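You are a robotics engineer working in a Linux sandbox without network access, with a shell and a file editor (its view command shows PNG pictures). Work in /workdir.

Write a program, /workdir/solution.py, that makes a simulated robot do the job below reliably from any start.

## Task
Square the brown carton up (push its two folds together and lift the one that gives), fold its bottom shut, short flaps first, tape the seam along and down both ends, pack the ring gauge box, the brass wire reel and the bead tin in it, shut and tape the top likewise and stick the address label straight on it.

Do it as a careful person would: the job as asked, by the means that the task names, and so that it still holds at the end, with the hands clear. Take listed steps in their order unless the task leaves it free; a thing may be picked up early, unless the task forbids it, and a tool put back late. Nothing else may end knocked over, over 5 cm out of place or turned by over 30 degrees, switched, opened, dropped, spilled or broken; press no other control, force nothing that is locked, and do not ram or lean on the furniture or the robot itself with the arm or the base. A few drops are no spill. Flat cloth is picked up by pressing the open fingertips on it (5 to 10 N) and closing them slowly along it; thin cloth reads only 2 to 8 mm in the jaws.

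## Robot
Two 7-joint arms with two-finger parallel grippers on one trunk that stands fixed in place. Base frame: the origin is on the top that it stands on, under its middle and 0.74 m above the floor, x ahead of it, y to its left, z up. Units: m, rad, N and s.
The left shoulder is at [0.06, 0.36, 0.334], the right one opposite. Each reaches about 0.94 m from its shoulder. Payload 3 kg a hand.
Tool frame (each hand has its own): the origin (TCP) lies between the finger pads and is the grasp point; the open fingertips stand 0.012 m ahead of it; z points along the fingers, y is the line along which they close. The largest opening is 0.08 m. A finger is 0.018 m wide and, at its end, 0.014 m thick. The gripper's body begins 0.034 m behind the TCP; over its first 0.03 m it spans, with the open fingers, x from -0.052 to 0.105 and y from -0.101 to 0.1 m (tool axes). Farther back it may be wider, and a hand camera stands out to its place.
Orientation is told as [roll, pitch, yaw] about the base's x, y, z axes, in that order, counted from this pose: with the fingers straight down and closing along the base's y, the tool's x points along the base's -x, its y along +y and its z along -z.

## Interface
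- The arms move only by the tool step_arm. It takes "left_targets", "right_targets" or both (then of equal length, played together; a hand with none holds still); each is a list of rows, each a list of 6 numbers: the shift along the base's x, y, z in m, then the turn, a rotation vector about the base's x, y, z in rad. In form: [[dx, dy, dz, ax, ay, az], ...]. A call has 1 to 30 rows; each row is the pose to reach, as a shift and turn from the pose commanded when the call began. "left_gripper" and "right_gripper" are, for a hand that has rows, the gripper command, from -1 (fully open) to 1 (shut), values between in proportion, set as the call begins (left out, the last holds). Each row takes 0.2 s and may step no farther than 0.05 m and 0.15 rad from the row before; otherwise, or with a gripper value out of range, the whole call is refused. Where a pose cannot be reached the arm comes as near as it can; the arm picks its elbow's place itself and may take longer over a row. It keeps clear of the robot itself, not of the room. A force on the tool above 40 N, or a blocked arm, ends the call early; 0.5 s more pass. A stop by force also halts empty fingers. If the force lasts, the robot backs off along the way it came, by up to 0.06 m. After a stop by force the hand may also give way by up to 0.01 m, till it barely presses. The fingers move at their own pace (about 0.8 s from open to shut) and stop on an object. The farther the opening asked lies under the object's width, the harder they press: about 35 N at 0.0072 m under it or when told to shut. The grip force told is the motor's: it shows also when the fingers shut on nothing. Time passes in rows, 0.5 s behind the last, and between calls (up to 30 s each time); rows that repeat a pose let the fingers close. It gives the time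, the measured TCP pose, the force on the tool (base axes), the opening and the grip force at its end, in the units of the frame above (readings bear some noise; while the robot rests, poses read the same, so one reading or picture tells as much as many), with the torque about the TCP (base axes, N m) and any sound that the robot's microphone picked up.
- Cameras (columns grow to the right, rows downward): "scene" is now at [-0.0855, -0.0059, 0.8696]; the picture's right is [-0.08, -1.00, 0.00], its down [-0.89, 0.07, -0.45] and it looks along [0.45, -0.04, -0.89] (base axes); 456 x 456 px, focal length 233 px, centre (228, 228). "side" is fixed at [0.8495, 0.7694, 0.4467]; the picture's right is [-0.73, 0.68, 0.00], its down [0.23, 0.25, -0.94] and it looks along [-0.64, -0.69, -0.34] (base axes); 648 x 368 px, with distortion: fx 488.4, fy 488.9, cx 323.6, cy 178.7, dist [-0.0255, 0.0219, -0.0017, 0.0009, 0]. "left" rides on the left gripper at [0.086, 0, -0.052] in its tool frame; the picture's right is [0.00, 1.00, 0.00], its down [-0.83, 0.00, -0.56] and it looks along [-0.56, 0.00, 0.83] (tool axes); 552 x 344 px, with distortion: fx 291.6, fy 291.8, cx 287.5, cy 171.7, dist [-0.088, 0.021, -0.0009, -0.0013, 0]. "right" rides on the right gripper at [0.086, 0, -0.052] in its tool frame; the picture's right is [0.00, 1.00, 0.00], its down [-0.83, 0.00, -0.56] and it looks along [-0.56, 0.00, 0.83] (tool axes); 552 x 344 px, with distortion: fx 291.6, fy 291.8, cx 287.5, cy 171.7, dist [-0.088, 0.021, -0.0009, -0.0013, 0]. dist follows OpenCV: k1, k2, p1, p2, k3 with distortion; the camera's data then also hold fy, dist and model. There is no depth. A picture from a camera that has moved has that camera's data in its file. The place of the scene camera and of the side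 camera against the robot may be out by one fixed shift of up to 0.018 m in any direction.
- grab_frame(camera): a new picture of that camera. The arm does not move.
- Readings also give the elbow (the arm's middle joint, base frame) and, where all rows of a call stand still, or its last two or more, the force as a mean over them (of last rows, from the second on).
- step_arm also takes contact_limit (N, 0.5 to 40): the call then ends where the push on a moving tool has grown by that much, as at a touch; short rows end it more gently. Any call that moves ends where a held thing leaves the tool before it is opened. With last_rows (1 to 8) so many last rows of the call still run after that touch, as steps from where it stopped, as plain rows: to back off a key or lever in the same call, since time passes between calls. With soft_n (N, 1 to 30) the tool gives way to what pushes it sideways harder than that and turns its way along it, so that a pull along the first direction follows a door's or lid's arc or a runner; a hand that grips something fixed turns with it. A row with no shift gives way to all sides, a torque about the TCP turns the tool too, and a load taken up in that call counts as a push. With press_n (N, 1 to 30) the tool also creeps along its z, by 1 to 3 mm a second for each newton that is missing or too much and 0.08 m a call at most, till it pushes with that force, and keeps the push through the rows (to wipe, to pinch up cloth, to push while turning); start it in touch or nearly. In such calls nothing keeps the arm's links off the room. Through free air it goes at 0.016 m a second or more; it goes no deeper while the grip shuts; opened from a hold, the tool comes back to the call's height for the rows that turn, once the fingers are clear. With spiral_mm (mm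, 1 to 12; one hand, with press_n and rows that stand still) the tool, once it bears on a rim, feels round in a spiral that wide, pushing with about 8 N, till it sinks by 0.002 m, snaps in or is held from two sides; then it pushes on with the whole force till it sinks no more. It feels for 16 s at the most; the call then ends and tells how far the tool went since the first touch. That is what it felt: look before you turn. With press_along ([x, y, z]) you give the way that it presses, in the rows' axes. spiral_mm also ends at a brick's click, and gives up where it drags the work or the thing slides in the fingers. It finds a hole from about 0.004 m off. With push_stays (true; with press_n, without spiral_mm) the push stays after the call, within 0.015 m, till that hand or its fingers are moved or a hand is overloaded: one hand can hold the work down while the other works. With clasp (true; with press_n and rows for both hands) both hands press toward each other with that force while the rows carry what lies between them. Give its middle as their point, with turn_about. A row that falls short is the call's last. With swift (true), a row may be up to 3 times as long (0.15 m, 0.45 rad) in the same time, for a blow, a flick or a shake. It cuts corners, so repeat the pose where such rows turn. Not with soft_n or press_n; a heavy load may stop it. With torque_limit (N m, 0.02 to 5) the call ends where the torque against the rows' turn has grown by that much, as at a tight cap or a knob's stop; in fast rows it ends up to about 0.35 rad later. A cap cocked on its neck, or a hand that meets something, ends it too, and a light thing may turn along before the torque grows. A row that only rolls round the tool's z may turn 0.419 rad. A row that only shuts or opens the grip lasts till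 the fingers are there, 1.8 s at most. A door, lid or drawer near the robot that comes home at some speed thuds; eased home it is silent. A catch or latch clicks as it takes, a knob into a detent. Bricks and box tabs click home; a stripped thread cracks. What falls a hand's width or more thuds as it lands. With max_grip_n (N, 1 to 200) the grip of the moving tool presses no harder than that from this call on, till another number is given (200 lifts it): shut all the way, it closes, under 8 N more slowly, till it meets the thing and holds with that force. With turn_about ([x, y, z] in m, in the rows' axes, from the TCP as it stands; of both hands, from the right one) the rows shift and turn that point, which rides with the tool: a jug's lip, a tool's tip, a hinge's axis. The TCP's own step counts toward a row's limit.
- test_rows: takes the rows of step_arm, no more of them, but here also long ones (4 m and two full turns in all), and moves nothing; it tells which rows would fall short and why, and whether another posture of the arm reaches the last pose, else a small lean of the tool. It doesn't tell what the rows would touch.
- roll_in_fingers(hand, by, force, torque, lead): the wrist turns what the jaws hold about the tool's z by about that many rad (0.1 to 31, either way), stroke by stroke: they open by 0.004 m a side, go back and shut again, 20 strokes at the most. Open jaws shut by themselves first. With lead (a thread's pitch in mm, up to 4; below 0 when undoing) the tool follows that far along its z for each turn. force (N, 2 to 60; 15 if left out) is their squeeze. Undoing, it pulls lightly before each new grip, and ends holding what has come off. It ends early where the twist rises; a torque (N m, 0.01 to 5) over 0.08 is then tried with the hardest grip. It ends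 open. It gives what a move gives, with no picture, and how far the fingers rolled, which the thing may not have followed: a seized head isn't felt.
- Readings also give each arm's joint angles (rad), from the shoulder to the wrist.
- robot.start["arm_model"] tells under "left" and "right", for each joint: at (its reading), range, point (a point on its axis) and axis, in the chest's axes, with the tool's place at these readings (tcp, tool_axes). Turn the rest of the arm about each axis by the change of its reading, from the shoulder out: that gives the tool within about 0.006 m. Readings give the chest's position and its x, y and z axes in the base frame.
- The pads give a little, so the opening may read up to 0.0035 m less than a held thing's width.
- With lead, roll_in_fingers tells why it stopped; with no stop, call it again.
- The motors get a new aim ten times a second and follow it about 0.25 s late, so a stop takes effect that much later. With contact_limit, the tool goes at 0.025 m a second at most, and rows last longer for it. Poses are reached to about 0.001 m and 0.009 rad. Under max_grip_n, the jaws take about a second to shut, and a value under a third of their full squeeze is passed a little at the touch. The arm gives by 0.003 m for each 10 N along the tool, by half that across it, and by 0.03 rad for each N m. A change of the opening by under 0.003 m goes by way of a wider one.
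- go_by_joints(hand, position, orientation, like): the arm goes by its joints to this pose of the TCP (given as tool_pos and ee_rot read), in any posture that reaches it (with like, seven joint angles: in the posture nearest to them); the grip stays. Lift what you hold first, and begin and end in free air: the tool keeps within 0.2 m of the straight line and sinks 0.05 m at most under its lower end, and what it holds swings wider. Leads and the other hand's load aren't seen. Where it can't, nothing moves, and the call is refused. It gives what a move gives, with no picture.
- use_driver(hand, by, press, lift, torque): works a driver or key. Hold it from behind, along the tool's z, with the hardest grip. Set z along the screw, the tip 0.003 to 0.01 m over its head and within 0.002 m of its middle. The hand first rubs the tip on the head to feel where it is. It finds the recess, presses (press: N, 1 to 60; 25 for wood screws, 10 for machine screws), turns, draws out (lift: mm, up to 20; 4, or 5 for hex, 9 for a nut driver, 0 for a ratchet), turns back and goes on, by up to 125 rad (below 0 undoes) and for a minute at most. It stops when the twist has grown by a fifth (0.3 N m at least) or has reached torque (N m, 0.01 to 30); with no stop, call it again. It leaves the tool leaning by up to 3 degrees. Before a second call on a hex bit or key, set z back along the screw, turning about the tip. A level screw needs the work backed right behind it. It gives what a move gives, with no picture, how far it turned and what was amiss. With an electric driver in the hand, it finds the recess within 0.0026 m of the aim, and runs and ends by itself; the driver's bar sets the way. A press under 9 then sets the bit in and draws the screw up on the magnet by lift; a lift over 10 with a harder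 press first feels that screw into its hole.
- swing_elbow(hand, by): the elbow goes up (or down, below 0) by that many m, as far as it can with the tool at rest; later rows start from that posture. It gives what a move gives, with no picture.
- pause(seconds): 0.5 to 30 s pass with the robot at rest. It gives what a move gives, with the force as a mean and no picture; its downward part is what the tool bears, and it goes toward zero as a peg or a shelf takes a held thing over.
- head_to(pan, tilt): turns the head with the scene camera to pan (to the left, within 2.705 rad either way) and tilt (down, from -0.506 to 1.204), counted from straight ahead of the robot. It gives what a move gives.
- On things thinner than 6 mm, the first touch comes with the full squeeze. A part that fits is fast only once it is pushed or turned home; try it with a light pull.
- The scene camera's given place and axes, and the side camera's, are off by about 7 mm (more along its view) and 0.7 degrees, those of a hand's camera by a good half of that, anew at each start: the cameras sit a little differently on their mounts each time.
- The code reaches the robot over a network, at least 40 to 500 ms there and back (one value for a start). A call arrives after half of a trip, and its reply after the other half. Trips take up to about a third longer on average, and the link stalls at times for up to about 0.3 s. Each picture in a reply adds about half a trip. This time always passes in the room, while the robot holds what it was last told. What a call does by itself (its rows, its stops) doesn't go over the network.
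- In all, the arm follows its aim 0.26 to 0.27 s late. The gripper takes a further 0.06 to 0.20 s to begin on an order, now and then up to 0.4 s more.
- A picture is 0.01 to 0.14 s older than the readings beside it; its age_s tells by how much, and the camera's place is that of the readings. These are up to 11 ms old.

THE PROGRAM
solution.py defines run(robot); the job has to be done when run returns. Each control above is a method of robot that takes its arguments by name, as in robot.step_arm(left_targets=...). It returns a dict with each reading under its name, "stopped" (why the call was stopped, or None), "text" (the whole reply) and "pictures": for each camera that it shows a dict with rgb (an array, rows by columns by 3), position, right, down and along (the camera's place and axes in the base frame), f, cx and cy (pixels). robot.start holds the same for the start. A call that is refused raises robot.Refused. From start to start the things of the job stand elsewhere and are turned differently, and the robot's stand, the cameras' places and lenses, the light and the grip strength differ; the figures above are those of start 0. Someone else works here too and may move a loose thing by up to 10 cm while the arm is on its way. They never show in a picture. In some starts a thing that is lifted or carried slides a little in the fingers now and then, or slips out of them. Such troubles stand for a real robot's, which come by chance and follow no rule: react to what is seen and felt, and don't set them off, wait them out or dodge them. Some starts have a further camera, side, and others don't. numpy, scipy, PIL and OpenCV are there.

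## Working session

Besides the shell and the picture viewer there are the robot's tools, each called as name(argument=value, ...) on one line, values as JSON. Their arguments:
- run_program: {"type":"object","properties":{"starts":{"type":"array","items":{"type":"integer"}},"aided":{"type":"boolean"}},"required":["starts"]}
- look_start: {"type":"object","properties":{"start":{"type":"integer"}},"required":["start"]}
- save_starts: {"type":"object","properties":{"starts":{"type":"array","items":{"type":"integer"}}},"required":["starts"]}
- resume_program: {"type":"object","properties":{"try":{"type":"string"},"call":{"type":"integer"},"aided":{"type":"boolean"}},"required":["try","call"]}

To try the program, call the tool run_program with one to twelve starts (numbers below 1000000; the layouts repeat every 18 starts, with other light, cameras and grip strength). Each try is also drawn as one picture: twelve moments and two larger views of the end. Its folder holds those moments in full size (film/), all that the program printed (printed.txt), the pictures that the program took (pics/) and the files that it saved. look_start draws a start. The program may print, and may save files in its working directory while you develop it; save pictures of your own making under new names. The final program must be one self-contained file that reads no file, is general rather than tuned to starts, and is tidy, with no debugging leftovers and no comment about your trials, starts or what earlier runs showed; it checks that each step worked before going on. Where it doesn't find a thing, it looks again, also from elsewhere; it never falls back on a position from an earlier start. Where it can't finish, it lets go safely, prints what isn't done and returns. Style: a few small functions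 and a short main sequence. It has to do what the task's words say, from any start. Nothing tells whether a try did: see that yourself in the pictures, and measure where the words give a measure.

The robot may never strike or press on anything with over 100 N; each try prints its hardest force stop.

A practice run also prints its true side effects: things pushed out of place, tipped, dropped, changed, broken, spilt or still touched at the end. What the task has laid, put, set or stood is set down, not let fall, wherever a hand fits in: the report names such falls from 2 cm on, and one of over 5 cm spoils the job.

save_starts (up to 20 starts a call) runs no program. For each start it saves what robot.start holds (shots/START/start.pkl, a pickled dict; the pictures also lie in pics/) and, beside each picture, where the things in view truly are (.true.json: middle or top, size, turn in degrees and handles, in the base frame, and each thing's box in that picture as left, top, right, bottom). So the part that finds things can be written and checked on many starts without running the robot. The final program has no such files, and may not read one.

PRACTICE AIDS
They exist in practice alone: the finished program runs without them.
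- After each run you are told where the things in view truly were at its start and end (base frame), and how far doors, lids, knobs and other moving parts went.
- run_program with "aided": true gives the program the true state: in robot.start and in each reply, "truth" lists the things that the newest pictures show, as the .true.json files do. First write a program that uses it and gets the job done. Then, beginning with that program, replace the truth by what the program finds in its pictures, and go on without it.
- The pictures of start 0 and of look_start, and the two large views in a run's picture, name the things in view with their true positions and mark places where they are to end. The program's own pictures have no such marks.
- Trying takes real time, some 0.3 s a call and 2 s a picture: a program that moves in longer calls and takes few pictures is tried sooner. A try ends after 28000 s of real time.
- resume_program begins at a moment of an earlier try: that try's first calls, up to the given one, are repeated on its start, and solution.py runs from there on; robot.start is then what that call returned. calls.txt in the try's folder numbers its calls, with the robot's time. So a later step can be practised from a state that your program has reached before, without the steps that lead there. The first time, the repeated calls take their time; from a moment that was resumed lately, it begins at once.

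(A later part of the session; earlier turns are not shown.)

```bash
cd /workdir; cat src/60_pack.py src/70_label.py src/90_main.py; cat dev/mk.py dev/aid.py dev/L.sh
```

```text
# ---------------------------------------------------------------- packing
# The hand fits only into the carton's middle, so the box goes on the floor there and the round things on the box.

PLACES = {'ring gauge box': (0.033, 0.047, 19), 'bead tin': (0.046, 0.059, 20), 'brass wire reel': (-0.007, 0.057, 7)}


def clearance(pose, opening, obstacles):
    """How near the hand comes to boxes, each given by its frame and its size."""
    fingers = [(x, side * (opening / 2 + y), z) for x in (-0.009, 0.009) for side in (1, -1)
               for y, z in ((0, 0.012), (0.014, 0.012), (0.025, -0.01))]
    body = [(x, y, z) for x in (-0.025, 0.025) for y in np.linspace(-0.1, 0.1, 5) for z in (-0.034, -0.1)]
    points = np.c_[fingers + body + [(-0.053, 0, -0.046), (0.096, 0, -0.045), (0.11, 0, -0.066)], np.ones(35)]
    return min(np.linalg.norm(np.maximum(np.abs(points @ (inv(frame) @ pose).T)[:, :3] - np.divide(size, 2), 0), axis=1).min()
               for frame, size in obstacles)


def elbow_room(hand, pose):
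    """The distance of the arm's wrist from its shoulder; the arm cannot fold to less than 0.22."""
    away = place(backed(pose, 0.207)) - SHOULDER[hand]
    level = away * [1, 1, 0] - pose[:3, 2] * (away[:2] @ pose[:2, 2])
    return np.linalg.norm(away - 0.088 * level / np.linalg.norm(level))


def grip_on(rig, name):
    """The best way to take a thing: clear of its neighbours, within reach, and leaned as it will be set down."""
    item, (length, width, height) = rig.things[name], ITEMS[name]
    obstacles = [(rig.things[other], ITEMS[other]) for other in ITEMS if other != name and other in rig.things]
    obstacles += [(rig.box, (WIDE + 0.01, LONG + 0.01, 0.37)), (rig.things['address label'], (0.13, 0.11, 0.01))]
    turns = range(-90, 150, 15) if length == width else [(heading(item) + 90) % 180 - 90 + half for half in (0, 180)]
    grips = [(at(*place(item)[:2], 0.004 + height) @ rz(turn) @ tool((width - length) * 0.3, pitch=pitch), turn, pitch)
             for turn in turns for pitch in (8, 14, 20, 26, 32, 38)]

    def merit(choice):
        pose, turn, pitch = choice
        room = min(clearance(way, width + 0.016, obstacles) for way in (pose, backed(pose, 0.05)))
        return min(room, 0.012) + 0.3 * min(elbow_room('right', pose), 0.27) - abs(pitch - PLACES[name][2]) / 5e3 - abs(turn - 60) / 5e4
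    return max(grips, key=merit)[0]


def see_items(rig, wanted):
    """Finds the things that are still to be packed, on the tray or near it."""
    tray = place(rig.things['tray'] if 'tray' in rig.things else search(rig, 'right', 'tray'))
    rig.go('right', over(tray, 0.4, 'right'), grip=OPEN)
    view = rig.view('right')
    for name in set(ITEMS) - rig.packed:
        rig.things[name] = at(*tray[:2], MODELS[name][1])
        if not glance(rig, view, name, 0.18):
            del rig.things[name]
    if wanted not in rig.things:
        look_at(rig, 'right', wanted, 0.35)


def pick(rig, name):
    width = ITEMS[name][1]
    for _ in range(5):
        see_items(rig, name)
        grip = grip_on(rig, name)
        rig.go('right', at(0.04, 0, 0.12) @ backed(grip, 0.08), backed(grip, 0.08))
        before = rig.things[name]
        if not glance(rig, rig.view('right'), name, 0.02) or apart(before, rig.things[name])[0] > 0.015:
            continue
        grip = grip_on(rig, name)
        rig.go('right', backed(grip, 0.04), grip=width + 0.016)
        if rig.go('right', grip, step=0.004, contact_limit=5) and abs(rig.grip('right', 0) - width) < 0.006:
            rig.go('right', backed(grip, 0.04), at(0.05, 0, 0.17) @ backed(grip, 0.04))
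            return
        rig.grip('right', width + 0.02)
        rig.go('right', backed(rig.pose('right'), 0.08))
    raise Trouble(f'the {name} is not in the fingers')


def stow(rig, name):
    """Lowers the held thing into the carton; the hand just fits between its ends."""
    x, z, pitch = PLACES[name]

    def inside(height):
        return rig.box @ at(x, -0.003, height) @ rx(-3) @ rz(180) @ tool(pitch=pitch)

    rig.go('right', inside(0.24), inside(0.17))
    require(rig.go('right', inside(z + 0.02), step=0.005, contact_limit=6), 'the hand does not go into the carton')
    rig.go('right', inside(z), step=0.002, contact_limit=3)
    rig.grip('right', ITEMS[name][1] + 0.014)
    rig.go('right', inside(0.17), inside(0.24), step=0.02)
    del rig.things[name]
    rig.packed.add(name)


def pack(rig):
    rig.packed = set()
    look_at_carton(rig, RIM_UPRIGHT, -76, 0)
    rig.park('left')
    for name in ITEMS:
        pick(rig, name)
        stow(rig, name)
    rig.park('left', 'right')


# ---------------------------------------------------------------- the label
# Its frame lies in its middle, with x toward the end that stands out of the feeder.

def on_label(label, x, z):
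    """The right hand, pinching the label's end."""
    return label @ tool(x, 0, z, pitch=50, yaw=90) @ ry(35)


def take_label(rig):
    label = look_at(rig, 'right', 'address label', 0.3)
    rig.go('right', on_label(label, 0.15, 0.11), on_label(label, 0.09, 0.014), grip=0.04)
    rig.go('right', on_label(label, 0.049, 0.014), step=0.008)
    rig.grip('right', 0)
    rig.go('right', on_label(label, 0.055, 0.03), on_label(label, 0.075, 0.06), step=0.004)
    rig.go('right', on_label(label, 0.12, 0.16), step=0.02)


def stick_label(rig):
    top = RIM_UPRIGHT
    box = look_at_carton(rig, RIM_UPRIGHT, 90, 90)
    goal = box @ at(-0.033, -0.02, top) @ rz(-90)
    view = viewpoint(place(goal), 0.3, roll=-40, pitch=25)
    rig.go('left', view, grip=0)
    take_label(rig)
    rig.go('right', on_label(goal, 0.05, 0.16), on_label(goal, 0.016, 0.1), step=0.02, swing=5)
    rig.go('right', on_label(goal, 0.016, 0.087), on_label(goal, 0.032, 0.065), step=0.004)
    rig.go('right', on_label(goal, 0.042, 0.045), step=0.004)

    def press(x, z):
        return goal @ touching((x, 0, z), Z, tool(pitch=-12, roll=-28))
    rig.go('left', press(-0.045, 0.08), press(-0.045, 0.01))
    for x in (-0.045,):
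        rig.go('left', press(x, 0.008), press(x, 0.003))
        rig.go('left', *[None] * 8, press_n=10, press_along=[0, 0, -1], push_stays=True)
    rig.grip('right', 0.01)
    rig.go('right', on_label(goal, 0.075, 0.04), step=0.003)
    rig.go('right', viewpoint(place(goal), 0.33, roll=50, pitch=15))
    last = -0.045
    for x in (-0.025, -0.005, 0.015, 0.032, 0.048):
        rig.go('left', press(last, 0.012), press(x, 0.012), press(x, 0.003))
        rig.go('left', *[None] * 8, press_n=10, press_along=[0, 0, -1])
        last = x
    rig.go('left', press(last, 0.05), view)
    rig.park('left', 'right')


STEPS = [survey, square_up, shut_bottom, turn_over, pack, shut_top, stick_label]
"""mk.py [first last memrun memphase] -> solution.py with dev hook ; mk.py final -> plain"""
import sys,glob,pickle
a=sys.argv[1:]; src=''.join(open(f).read() for f in sorted(glob.glob('/workdir/src/*.py')))
if a[:1]!=['final']:
    until=max([int(x[1:]) for x in a if x[0]=='@'],default=0); a=[x for x in a if x[0]!='@']
    fake=tuple(x for x in a if x.startswith('see_')); a=[None if x=='-' else x for x in a if x not in fake]+[None]*4; mem=None
    if a[2]:
        d=glob.glob(f'/workdir/runs/{a[2]}_*')[0]; mem=f'{d}/mem_{a[3] or a[0]}.pkl'; print('resume',d.split('/')[-1],until or pickle.load(open(mem,'rb'))['n'])
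    src+=f"\nimport sys; sys.path.insert(0,'/workdir/dev'); import aid\nrun=aid.wrap(globals(),{a[0]!r},{a[1]!r},{mem!r},{fake!r},{until})\n"
open('/workdir/solution.py','w').write(src); compile(src,'s','exec')
"""dev hook: logging, phases, truth"""
import numpy as np, pickle, json, traceback, cv2, os, time
np.set_printoptions(precision=4, suppress=True, linewidth=200)
class Spy:
    def __init__(s, robot, n0): s.r = robot; s.n = n0; s.start = robot.start; s.Refused = robot.Refused; s.truth = {}; s.tag = ''; s.last = robot.start; s.until = 0
    def __getattr__(s, name):
        def f(**k):
            try:
                if s.n < s.until:
                    n, nm, r = s.tape.pop(0); assert nm == name and n == s.n, f'replay mismatch at {s.n}: {nm} vs {name}'
                    if isinstance(r, str): raise s.Refused(r)
                else: r = getattr(s.r, name)(**k)
            except Exception as e:
                pickle.dump((s.n, name, str(e)), open('tape.pkl', 'ab')); open('log.txt', 'a').write(f'REFUSED {name} {e}\n'); raise
            pickle.dump((s.n, name, r), open('tape.pkl', 'ab'))
            s.n += 1
            if name == 'grab_frame':
                c = k['camera']; s.truth.update({t['name']: t for t in r.get('truth', [])})
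                pickle.dump({'pic': r['pictures'][c], 'truth': r.get('truth'), 'state': {a: b for a, b in s.last.items() if a not in ('pictures', 'truth', 'arm_model')}}, open(f'p{s.n:03d}_{s.tag}_{c}.pkl', 'wb'))
                open('log.txt', 'a').write(f'[{s.n}] pic {c}\n')
            elif 'left_tool_pos' in r:
                s.last = r
                hs = [h for h in ('left', 'right') if h + '_targets' in k or k.get('hand') == h] or ['left', 'right']
                ex = ' '.join(l.replace('hand out of reach, approached as far as the arm can','OOR')[:200] for l in r['text'].split('\n') if not l.startswith(('hardest press', 'left_', 'right_', 'time', 'chest', 'head pan', 'left joints allow', 'right joints allow', 'stops so far', 'stopped', 'truth')))
                why = (r['stopped'] or '').split(';')[0].replace('the force on the tool ', '').replace(' (the readings are from after the stop)', '')[:90]
                for h in hs:
                    g = lambda key, n: np.round(r[h + key], n).tolist()
                    open('log.txt', 'a').write(f"[{s.n}] {name[:2]}{len(k.get(h+'_targets',[]))} {h[0].upper()} p={g('_tool_pos',4)} F={g('_contact_force',1)} T={g('_torque',1)} o={r[h+'_opening']} q={g('_joint angles',1)} {why} {ex}\n".replace(', ', ' '))
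            return r
        return f
def truth(rig, cams=('scene', 'left', 'right')):
    rig.robot.truth = {}
    for c in cams:
        if c in ('left', 'right', 'scene') or rig.has_side: rig.robot.grab_frame(camera=c)
    return rig.robot.truth
def brief(T):
    s = ' '.join(f"{n[13:].replace(' flap','').replace('bottom','b').replace('top','t').replace(' wall','W').replace(' ','')}={t['now']:.0f}" for n, t in sorted(T.items()) if 'now' in t)
    c = T.get('brown carton'); i = T.get('brown carton inside')
    s += ''.join(f" {n.split()[-1]}{T[n]['centre']}/{T[n]['yaw']:.0f}/{T[n]['tilt']}".replace(', ', ',') for n in ('ring gauge box', 'bead tin', 'brass wire reel', 'address label') if n in T and T[n]['centre'][1] > -0.03)
    return f"{s} {c and (c['centre'], c['yaw'], c['tilt'])} {i and (i['top'], i['yaw'])}"
def peek(rig, tag='', cams=('scene', 'side')):
    T = truth(rig, cams); m = f'   [{rig.robot.n}] {tag} {brief(T)}'; print(m); open('log.txt', 'a').write(m + '\n'); return T
def load_tape(path):
    f = open(path, 'rb'); out = []
    while True:
        try: out.append(pickle.load(f))
        except EOFError: return out
def wrap(G, first=None, last=None, mem=None, fake=(), until=0):
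    def note(m, show=True):
        open('log.txt', 'a').write(m + '\n')
        if show: print(m)
    fit0 = G['fit']
    def fit(views, model, guess, reach, *a):
        P, sc = fit0(views, model, guess, reach, *a); import sys; fr = sys._getframe(1)
        note(f"   fit {fr.f_code.co_name} {fr.f_locals.get('name', '')} {P[:3, 3].round(4).tolist()} yaw {G['heading'](P @ G['rz'](90)) - 90:.1f} shear {np.degrees(P[:3, 0] @ P[:3, 1]):.1f} score {sc:.2f}", False)
        return P, sc
    G['fit'] = fit
    def after(name, cams):
        f = G[name]
        def g(rig, *a, **k):
            note(f'-- {name}', False); r = f(rig, *a, **k)
            if cams and rig.aided:
                T = truth(rig, cams); note(f'   [{rig.robot.n}] {name} {brief(T)}', False)
            return r
        g.__name__ = name; G[name] = g
    for n in ('drag_to_edge', 'squeeze', 'open_fully', 'stand_up', 'look_at_carton', 'fold_short_flaps', 'fold_long_flaps', 'fetch_gun', 'tape_seam', 'lay_down', 'splay_front_flap', 'stow', 'take_label'):
        if n in G: after(n, ('scene',))
    for n in ('pick', 'return_gun', 'raise_up', 'hold_back_flap'):
        if n in G: after(n, ())
    def run(robot):
        m = pickle.load(open(mem, 'rb')) if mem else {'n': 0, 'vars': {}}
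        spy = Spy(robot, m['n']); rig = G['Rig'](spy); rig.has_side = 'side' in robot.start.get('pictures', {}); rig.__dict__.update(m['vars']); rig.aided = 'truth' in robot.start
        if until:
            spy.until = until; spy.tape = [t for t in load_tape(os.path.dirname(mem) + '/tape.pkl') if t[0] >= m['n']]; rig.state = spy.last = m['state']
        rig.has_side = m['vars'].get('has_side', rig.has_side)
        steps = G['STEPS']; names = [f.__name__ for f in steps]
        try:
            for f in steps[names.index(first) if first else 0: names.index(last) + 1 if last else None]:
                pickle.dump({'n': spy.n, 'state': rig.state, 'vars': {k: v for k, v in rig.__dict__.items() if k not in ('robot', 'state', 'views')}}, open(f'mem_{f.__name__}.pkl', 'wb'))
                spy.tag = f.__name__; print(f'{f.__name__}@{spy.n}', end=' '); open('log.txt', 'a').write(f'== {f.__name__}\n'); f(rig)
            pickle.dump({'n': spy.n, 'state': rig.state, 'vars': {k: v for k, v in rig.__dict__.items() if k not in ('robot', 'state', 'views')}}, open('mem_end.pkl', 'wb')); print('== end at call', spy.n)
        except Exception as e:
            print(f'FAILED at call {spy.n}:', repr(e)[:300], ' <- '.join(f'{f.name}:{f.lineno}' for f in traceback.extract_tb(e.__traceback__)[::-1][:5]))
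        if last != 'collect': peek(rig, 'final')
    return run
L () 
{ 
    awk -v a=$2 -v b=$3 '{ if (match($0,/^ *\[[0-9]+\]/)) {n=substr($0,RSTART,RLENGTH); gsub(/[^0-9]/,"",n)}; if (n+0>=a && n+0<=b && $0 !~ /\] pic/) print}' $1/log.txt | cut -c1-${4:-210}
}
```

```bash
cd /workdir; cat dev/kin.py dev/dry.py; ls dev; cat dev/pk.py
```

```text
"""Own kinematic + capsule model of the (mirror symmetric) two-arm robot. Everything is computed for the RIGHT arm; left by mirroring."""
import numpy as np
from lib import *
LO = np.array([-2.862, -1.728, -2.862, 0.105, -2.862, -0.576, -3.648]); HI = np.array([2.862, 1.728, 2.862, 3.037, 2.862, 3.124, 2.077])
M = np.diag([1., -1., 1.])
def Rz(a): c, s = np.cos(a), np.sin(a); return np.array([[c, -s, 0], [s, c, 0], [0, 0, 1]])
def Ry(a): c, s = np.cos(a), np.sin(a); return np.array([[c, 0, s], [0, 1, 0], [-s, 0, c]])
def chain(q):
    S = V(0.06, -0.36, 0.334)
    R1 = Rz(q[0]); R2 = R1 @ Ry(q[1]); R3 = R2 @ Rz(q[2]); E = S + R3 @ V(0.0825, 0, 0.316)
    R4 = R3 @ Ry(q[3]); W = E + R4 @ V(-0.0825, 0, 0.384); R5 = R4 @ Rz(q[4]); R6 = R5 @ Ry(q[5])
    F = W + R6 @ V(-0.088, 0, 0); R7 = R6 @ Rz(q[6]); T = F + R7 @ V(0, 0, 0.207)
    pts = [S, S, S, E, W, W, F]; ax = [Z, R1[:, 1], R2[:, 2], R3[:, 1], R4[:, 2], R5[:, 1], R6[:, 2]]
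    return T, R7, np.array(pts), np.array(ax), (R1, R2, R3, R4, R5, R6, R7)
def mir(h, p, R): return (p, R) if h == 'right' else (M @ p, M @ R @ M)
def fk(h, q):
    T, R, *_ = chain(q); return mir(h, T, R)
def jac(q):
    T, R, P, A, _ = chain(q); return T, R, np.vstack([np.cross(A, T - P).T, A.T])
def swivel_ik(h, p, R, n=72):
    """all analytic solutions over q7 samples"""
    p, R = mir(h, np.asarray(p, float), R); out = []; S = V(0.06, -0.36, 0.334)
    a, b = np.hypot(.0825, .316), np.hypot(.0825, .384); off = np.arctan2(.0825, .316) + np.arctan2(.0825, .384)
    for q7 in np.linspace(LO[6], HI[6], n):
        R6 = R @ Rz(-q7); W = p - 0.207 * R[:, 2] + 0.088 * R6[:, 0]; d = np.linalg.norm(W - S)
        c = (d * d - a * a - b * b) / (2 * a * b)
        if abs(c) > 1: continue
        q4 = np.arccos(c) + off
        if q4 > HI[3]: continue
        w4 = Ry(-q4) @ V(.0825, 0, .316) + V(-.0825, 0, .384); w6 = R6.T @ (W - S)
        # Rz(-q5) w4 = Ry(q6) w6
        s5 = -w6[1] / w4[0]
        if abs(s5) > 1: continue
        for q5 in (np.arcsin(s5), np.pi - np.arcsin(s5)):
            q5 = (q5 + np.pi) % (2 * np.pi) - np.pi
            w5 = Rz(-q5) @ w4; q6 = np.arctan2(w5[0], w5[2]) - np.arctan2(w6[0], w6[2]); q6 = (q6 + 1) % (2 * np.pi) - 1
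            R3 = R6 @ Ry(-q6) @ Rz(-q5) @ Ry(-q4)
            for sg in (1, -1):
                q2 = sg * np.arccos(np.clip(R3[2, 2], -1, 1)); q1 = np.arctan2(sg * R3[1, 2], sg * R3[0, 2]); q3 = np.arctan2(sg * R3[2, 1], -sg * R3[2, 0])
                q = np.array([q1, q2, q3, q4, q5, q6, q7])
                if (q >= LO).all() and (q <= HI).all(): out.append(q)
    return out
def caps(h, q, opening=0.08):
    T, R, P, A, (R1, R2, R3, R4, R5, R6, R7) = chain(q); S, E, W, F = P[0], P[3], P[4], P[6]
    c = {'base': (V(.06, -.36, .0), V(.06, -.36, .10), .095), 'l1': (V(.06, -.36, .14), S, .065), 'l2': (S - .06 * A[1], S + .06 * A[1], .062),
         'l3': (S + .07 * A[2], S + .24 * A[2], .062), 'l4': (E - .06 * A[3], E + .06 * A[3], .06), 'l5': (W - .31 * A[4], W - .21 * A[4], .06),
         'l5b': (W - .2 * A[4] - .08 * A[5], W - .08 * A[5], .04), 'l6': (W - .07 * A[5], W + .01 * A[5], .055), 'l7': (F - .04 * A[6], F + .08 * A[6], .048),
         'l7b': (F + .082 * A[6], F + .082 * A[6] + .06 * R7[:, 0], .03),
         'hand': (T + R @ V(0, -.075, -.065), T + R @ V(0, .075, -.065), .032), 'cam': (T + R @ V(.03, 0, -.085), T + R @ V(.09, 0, -.055), .018),
         'box': (T + R @ V(-.04, 0, -.085), T + R @ V(-.04, 0, -.055), .018)}
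    for s in (1, -1): c[f'f{s}'] = (T + R @ V(0, s * (opening / 2 + .007), .004), T + R @ V(0, s * (opening / 2 + .013), -.034), .008)
    if h == 'left': c = {k: (M @ a, M @ b, r) for k, (a, b, r) in c.items()}
    return c
def segdist(a, b, c, d):
    u, v, w = b - a, d - c, a - c; A, B, C, D, E = u @ u, u @ v, v @ v, u @ w, v @ w; den = A * C - B * B
    s = min(1, max(0, (B * E - C * D) / den)) if den > 1e-12 else 0
    t = min(1, max(0, (B * s + E) / C)); s = min(1, max(0, (B * t - D) / A))
    return np.linalg.norm(w + s * u - t * v)
POLE = {'pole': (V(0, 0, 0), V(-0.09, 0, 0.85), .025), 'plate': (V(-.06, 0, .085), V(.06, 0, .085), .035), 'foot': (V(0, 0, 0), V(0, 0, .03), .05)}
def gap(c1, c2):
    return min(((segdist(a, b, c, d) - r - s, k, l) for k, (a, b, r) in c1.items() for l, (c, d, s) in c2.items()))
def selfgap(h, q):
    c = caps(h, q); far = {k: c[k] for k in ('l5b', 'l6', 'l7', 'l7b', 'hand', 'cam', 'box', 'f1', 'f-1')}
    g = gap(far, {**{k: c[k] for k in ('base', 'l1', 'l2')}, **POLE})
    g = min(g, gap({k: c[k] for k in ('hand', 'cam', 'box')}, {k: c[k] for k in ('l5b', 'l5')}))
    t = min((min(a[2], b[2]) - r, k, 'table') for k, (a, b, r) in c.items() if k in ('l4', 'l5', 'l5b', 'l6', 'l7', 'l7b') )
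    return min(g, t)
def margin(q): return np.min(np.minimum(q - LO, HI - q))
def best(h, p, R, n=72):
    s = [(min(margin(q), 0.4) + 5 * min(selfgap(h, q)[0], 0.04) - 0.03 * (abs(q[0]) + abs(q[2]) + abs(q[4])), q) for q in swivel_ik(h, p, R, n) if abs(q[2]) < 2.0 and abs(q[0]) < 2.2]
    return max(s, key=lambda t: t[0])[1] if s else None
def report(h, p, R, tag=''):
    q = best(h, p, R)
    if q is None: print(tag, h, 'UNREACHABLE'); return
    g = selfgap(h, q); print(tag, h, np.round(q, 2), 'margin %.2f' % margin(q), 'gap %.3f %s-%s' % g); return q
def track(h, q, poses, w=np.ones(7), step=0.01, null=0.0, home=None):
    """follow poses by pseudo-inverse; returns q at each pose"""
    q = np.array(q, float); out = []
    for p, R in poses:
        p, R = mir(h, np.asarray(p, float), R); p0, R0, _ = jac(q); a = rotvec(R @ R0.T)
        n = int(max(np.linalg.norm(p - p0) / step, np.linalg.norm(a) / (3 * step))) + 1
        for i in list(range(1, n + 1)) + [n, n]:
            T, Rq, J = jac(q); e = np.r_[p0 + (p - p0) * i / n - T, rotvec(Rot.from_rotvec(a * i / n).as_matrix() @ R0 @ Rq.T)]
            Jw = J * w; Ji = w[:, None] * (Jw.T @ np.linalg.inv(Jw @ Jw.T + 1e-5 * np.eye(6))); dq = Ji @ e
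            if null: dq += (np.eye(7) - Ji @ J) @ (null * ((LO + HI) / 2 if home is None else home) - null * q)
            q = q + dq
        out.append(q.copy())
    return out
def search(h, S, tag='', n=60, step=0.03):
    res = []
    for q0 in swivel_ik(h, *S[0], n=n):
        if abs(q0[0]) > 2 or abs(q0[2]) > 2 or margin(q0) < 0.03: continue
        Q = track(h, q0, S, step=step); m = min(margin(q) for q in Q)
        if m < 0 or np.linalg.norm(fk(h, Q[-1])[0] - S[-1][0]) > 0.002: continue
        g = min(selfgap(h, q) for q in Q); res.append((min(m, 0.35) + 5 * min(g[0], 0.04) - 0.02 * (abs(q0[0]) + abs(q0[2])), m, g, q0, Q[-1]))
    res.sort(key=lambda t: -t[0])
    if tag: print(tag, h[0], len(res), *((round(res[0][1], 2), '%.3f %s %s' % res[0][2], np.round(res[0][3], 1), np.round(res[0][4], 1)) if res else ()))
    return res

def family(h, p, R, ds=0.2):
    """postures for a pose, evenly spread along the self-motion"""
    out = []; pm, Rm = mir(h, np.asarray(p, float), R)
    for q0 in swivel_ik(h, p, R, 90):
        if any(np.linalg.norm(q0 - q) < ds * 1.2 for q in out): continue
        out.append(q0)
        for sg in (1, -1):
            q = q0.copy(); prev = None
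            for i in range(300):
                T, Rq, J = jac(q); n = np.linalg.svd(J)[2][-1]
                n = n * (sg if prev is None else np.sign(n @ prev)); prev = n
                q = q + n * ds / 4 + np.linalg.pinv(J) @ np.r_[pm - T, rotvec(Rm @ Rq.T)]
                if margin(q) < 0: break
                if i % 4 == 3:
                    if any(np.linalg.norm(q - o) < ds * 0.6 for o in out): break
                    out.append(q.copy())
    return out
"""kinematic dry run: dry.py edge phase[,phase] [gunx guny gunyaw]"""
import sys,glob,traceback,numpy as np
from kin import *
G={}; exec(compile(''.join(open(f).read() for f in sorted(glob.glob('/workdir/src/*.py'))),'src','exec'),G)
at,rz=G['at'],G['rz']
class Fake:
    Refused=RuntimeError
    def __init__(s): s.q={h:np.array(G['PARK_JOINTS']) for h in ('left','right')}; s.o={'left':.08,'right':.08}; s.verbose=False; s.rec=[]; s.start=s.state()
    def state(s,stop=None):
        d={'stopped':stop,'text':''}
        for h in s.q:
            p,R=fk(h,s.q[h]); d.update({h+'_tool_pos':p,h+'_ee_rot':Rot.from_matrix(R@DOWN).as_euler('xyz'),h+'_contact_force':np.zeros(3),h+'_opening':s.o[h],h+'_joint angles':s.q[h]})
        return d
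    def where(s):
        f=[f for f in traceback.extract_stack() if f.filename=='src' and f.name not in ('call','move','go','grip','posture','park','roll')]; return f'{f[-1].name}:{f[-1].lineno}'
    def step_arm(s,**k):
        Q={}
        for h in s.q:
            if h+'_gripper' in k: s.o[h]=0.04*(1-k[h+'_gripper']) or (0.047 if s.where().startswith('pick') else 0)
            if h+'_targets' in k:
                p,R=fk(h,s.q[h]); rows=np.array(k[h+'_targets']); Q[h]=track(h,s.q[h],[(p+r[:3],Rot.from_rotvec(r[3:]).as_matrix()@R) for r in rows],step=0.03)
        n=len(rows); s.rec.append((s.where(),{h:[fk(h,q) for q in Q[h]] for h in Q},{h:Q.get(h,[s.q[h]]*n) for h in s.q},dict(s.o))); idx=sorted(set(range(0,n,3))|{n-1}); out=[]
        for h in Q:
            m=min((margin(q),int(np.argmin(np.minimum(q-LO,HI-q)))+1) for q in Q[h]); g=min(selfgap(h,Q[h][i]) for i in idx); s.q[h]=Q[h][-1]
            if s.verbose or m[0]<0.04 or (g[0]<0.005 and g[2]!='table'): out.append(f'{h[0].upper()} m={m[0]:.2f}(j{m[1]}) gap={g[0]:.3f} {g[1]}-{g[2]} q={np.round(s.q[h],1).tolist()}')
        gg=min(gap(*[caps(h,Q[h][i] if h in Q else s.q[h],s.o[h]) for h in s.q]) for i in idx)
        if gg[0]<0.0: out.append('ARMS %.3f %s-%s'%gg)
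        if out: print(s.where(),' | '.join(out).replace(', ',' '))
        return s.state('as was asked' if 'contact_limit' in k and s.where()[:4] not in ('pick','stow') else None)
    def go_by_joints(s,hand,position,orientation,like):
        s.rec.append((s.where(),hand,(np.array(position),Rot.from_euler('xyz',orientation).as_matrix()@DOWN),s.q[hand])); S=family(hand,*s.rec[-1][2],ds=0.1)
        if not S: print(s.where(),'UNREACHABLE'); return s.state()
        q=min(S,key=lambda q:np.linalg.norm(q-like))
        if s.verbose: print(s.where(),hand,'posture',np.round(s.q[hand],1),'->',np.round(q,1))
        s.q[hand]=q; return s.state()
    def pause(s,**k): return s.state()
def dry(edge,phases,gun=(0.214,0.54,10),verbose=False,**see):
    f=Fake(); f.verbose=verbose; rig=G['Rig'](f); rig.edge=edge; rig.box=rig.spot=at(min(.31,edge-.077),.135)@rz(-12)
    G.update(require=lambda c,m:None,peek=lambda *a,**k:None,lookat=lambda *a:None,see_label=lambda r,*a:{.31:at(.01,-.17,.075)@rz(-23),.34:at(.04,-.18,.075)@rz(-6),.42:at(.08,-.17,.075)@rz(18),.39:at(.04,-.15,.075),.37:at(.04,-.13,.075)@rz(-7),.375:at(.03,-.13,.075)}.get(edge,at(.08,-.13,.075)),see_edge=lambda r:edge,see_flat=lambda r:at(max(edge-.101,.258),.035)@rz(-8),see_standing=lambda r,*a:r.box,see_gun=lambda r,*a:at(*gun[:2],.029)@rz(gun[2])@at(-.142,.0435)); G.update(see)
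    for p in phases: print('==',edge,p); G[p](rig)
    if '-o' in sys.argv: optimise(f.rec)
def optimise(rec):
    for i,(w,h,pose,q_in) in enumerate(rec):
        if not isinstance(h,str) or np.allclose(pose[0],[.48,.36*(1 if h=='left' else -1),.33]): continue
        o='left' if h=='right' else 'right'; S=[]; O=[]
        for r in rec[i+1:]:
            if isinstance(r[1],str):
                if r[1]==h: break
                continue
            if r[0].startswith('park') or (h in r[1] and np.allclose(r[1][h][-1][0],[.48,.36*(1 if h=='left' else -1),.33],atol=.002)): break
            n=len(r[2][h])
            for j in sorted(set(range(2,n,4))|{n-1}): S.append(fk(h,r[2][h][j])); O.append((caps(o,r[2][o][j],r[3][o]),r[3][h]))
        res=[]
        for q0 in [q_in]+family(h,*pose,ds=0.3):
            if q0 is not q_in and (abs(q0[0])>1.9 or abs(q0[2])>1.9): continue
            Q=track(h,q0,S,step=0.05); m=min(margin(q) for q in [q0]+Q)
            if m<-0.1 and q0 is not q_in: continue
            g=min(selfgap(h,q) for q in Q); a=min(gap({k:v for k,v in caps(h,q,op).items() if k[0]=='l'},c) for q,(c,op) in zip(Q,O))
            res.append((min(m,.3)+5*min(g[0] if g[2]!='table' else .04,.04)+5*min(a[0],.05)-.025*np.linalg.norm(q0-q_in),m,g,a,q0,Q[-1]))
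        f=lambda r:('m=%.2f'%r[1]+' s=%.3f %s-%s'%r[2]+' a=%.3f %s-%s '%r[3]+str(np.round(r[4],1).tolist())).replace(', ',' ')
        print('OPT',w,h[0],'IN',f(res[0]),'BEST',f(max(res,key=lambda t:t[0])))
if __name__=='__main__':
    for e in sys.argv[1].split(','): dry(float(e),sys.argv[2].split(','),*([] if float(e)>0.35 else [(0.101,0.552,1)]),verbose='-v' in sys.argv)
L.sh
__pycache__
aid.py
box.py
calib.py
crop.py
data.py
dry.py
drypack.py
ev.py
ev2.py
ev3.py
fit.py
geo.py
kin.py
lib.py
mk.py
mont.py
pk.py
sight.py
vis.py
# pk.py cols scale files(.pkl/.png)... -> /tmp/m.png
import sys,cv2,numpy as np,os,pickle
def img(f): return pickle.load(open(f,'rb'))['pic']['rgb'][:,:,::-1].copy() if f.endswith('.pkl') else cv2.imread(f)
def mont(ims,names,cols,sc):
    ims=[cv2.resize(i,None,fx=sc,fy=sc,interpolation=cv2.INTER_CUBIC if sc>1 else cv2.INTER_AREA) for i in ims]
    H=max(i.shape[0] for i in ims);W=max(i.shape[1] for i in ims); o=np.zeros((H*((len(ims)+cols-1)//cols),W*cols,3),np.uint8)
    for k,i in enumerate(ims):
        cv2.putText(i,names[k],(3,14),0,0.45,(0,255,0),1); o[k//cols*H:k//cols*H+i.shape[0],k%cols*W:k%cols*W+i.shape[1]]=i
    cv2.imwrite('/tmp/m.png',o)
if __name__=='__main__':
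    fs=[f for f in sys.argv[3:] if os.path.exists(f)]; mont([img(f) for f in fs],[os.path.basename(f)[:-4] for f in fs],int(sys.argv[1]),float(sys.argv[2]))
```

View /workdir/start0/pics/000_scene.png

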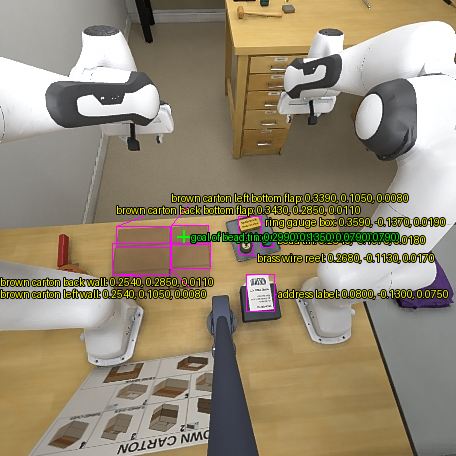

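View /workdir/start0/pics/000_side.png

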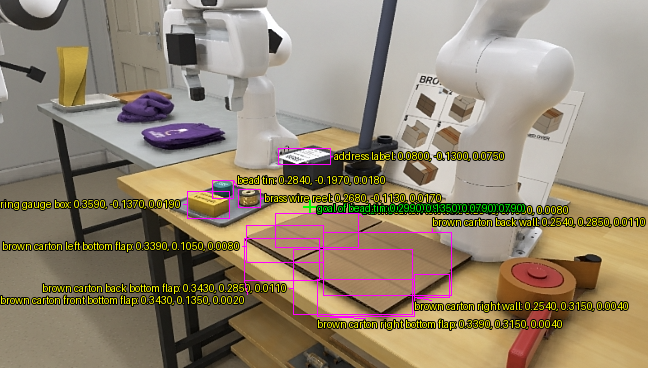

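```bash
cd /workdir; ls shots shots/0 shots/0/pics 2>/dev/null | head -60; cat dev/data.py | head -60; cat dev/drypack.py
```

```text
shots:
0
1
10
11
12
13
14
15
16
17
2
3
4
5
6
7
8
9

shots/0:
pics
start.pkl

shots/0/pics:
000_left.json
000_left.png
000_left.true.json
000_right.json
000_right.png
000_right.true.json
000_scene.json
000_scene.png
000_scene.true.json
000_side.json
000_side.png
000_side.true.json
import pickle,glob,numpy as np
def load(f):
    d=pickle.load(open(f,'rb')); d['T']={t['name']:t for t in d['truth'] or []}; d['f']=f; return d
def shots():
    out=[]
    for f in sorted(glob.glob('/workdir/shots/*/start.pkl'),key=lambda s:int(s.split('/')[-2])):
        s=pickle.load(open(f,'rb')); out.append((int(f.split('/')[-2]),s))
    return out
def start_truth(run):
    T={}
    for f in sorted(glob.glob(run+'/p*.pkl')): T.update(load(f)['T'])
    return T
import json
from dry import *
def layout(k):
    T={}
    for f in glob.glob(f'/workdir/shots/{k}/pics/*.true.json'):
        d=json.load(open(f)); d=d if isinstance(d,list) else d.get('things',d)
        for t in d: T[t['name']]=t
    return T
EDGE={9: .42, 6: .39, 11: .37, 16: .375, 12: .34, 13: .31}
if __name__=='__main__':
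  for k in map(int,sys.argv[1].split(',')):
    T=layout(k); fr=lambda n:at(*T[n]['centre'])@rz(T[n]['yaw']); print('LAYOUT',k)
    def see_items(r): 
        r.__dict__.setdefault('done',set()); 
        if not r.things and not r.done: r.things.update({n:fr(n) for n in G['ITEMS']}); r.done.add(1)
    dry(EDGE.get(k,.41),sys.argv[2].split(','),verbose='-v' in sys.argv,see_items=see_items,see_label=lambda r,*a:fr('address label')@rz(-90))
```

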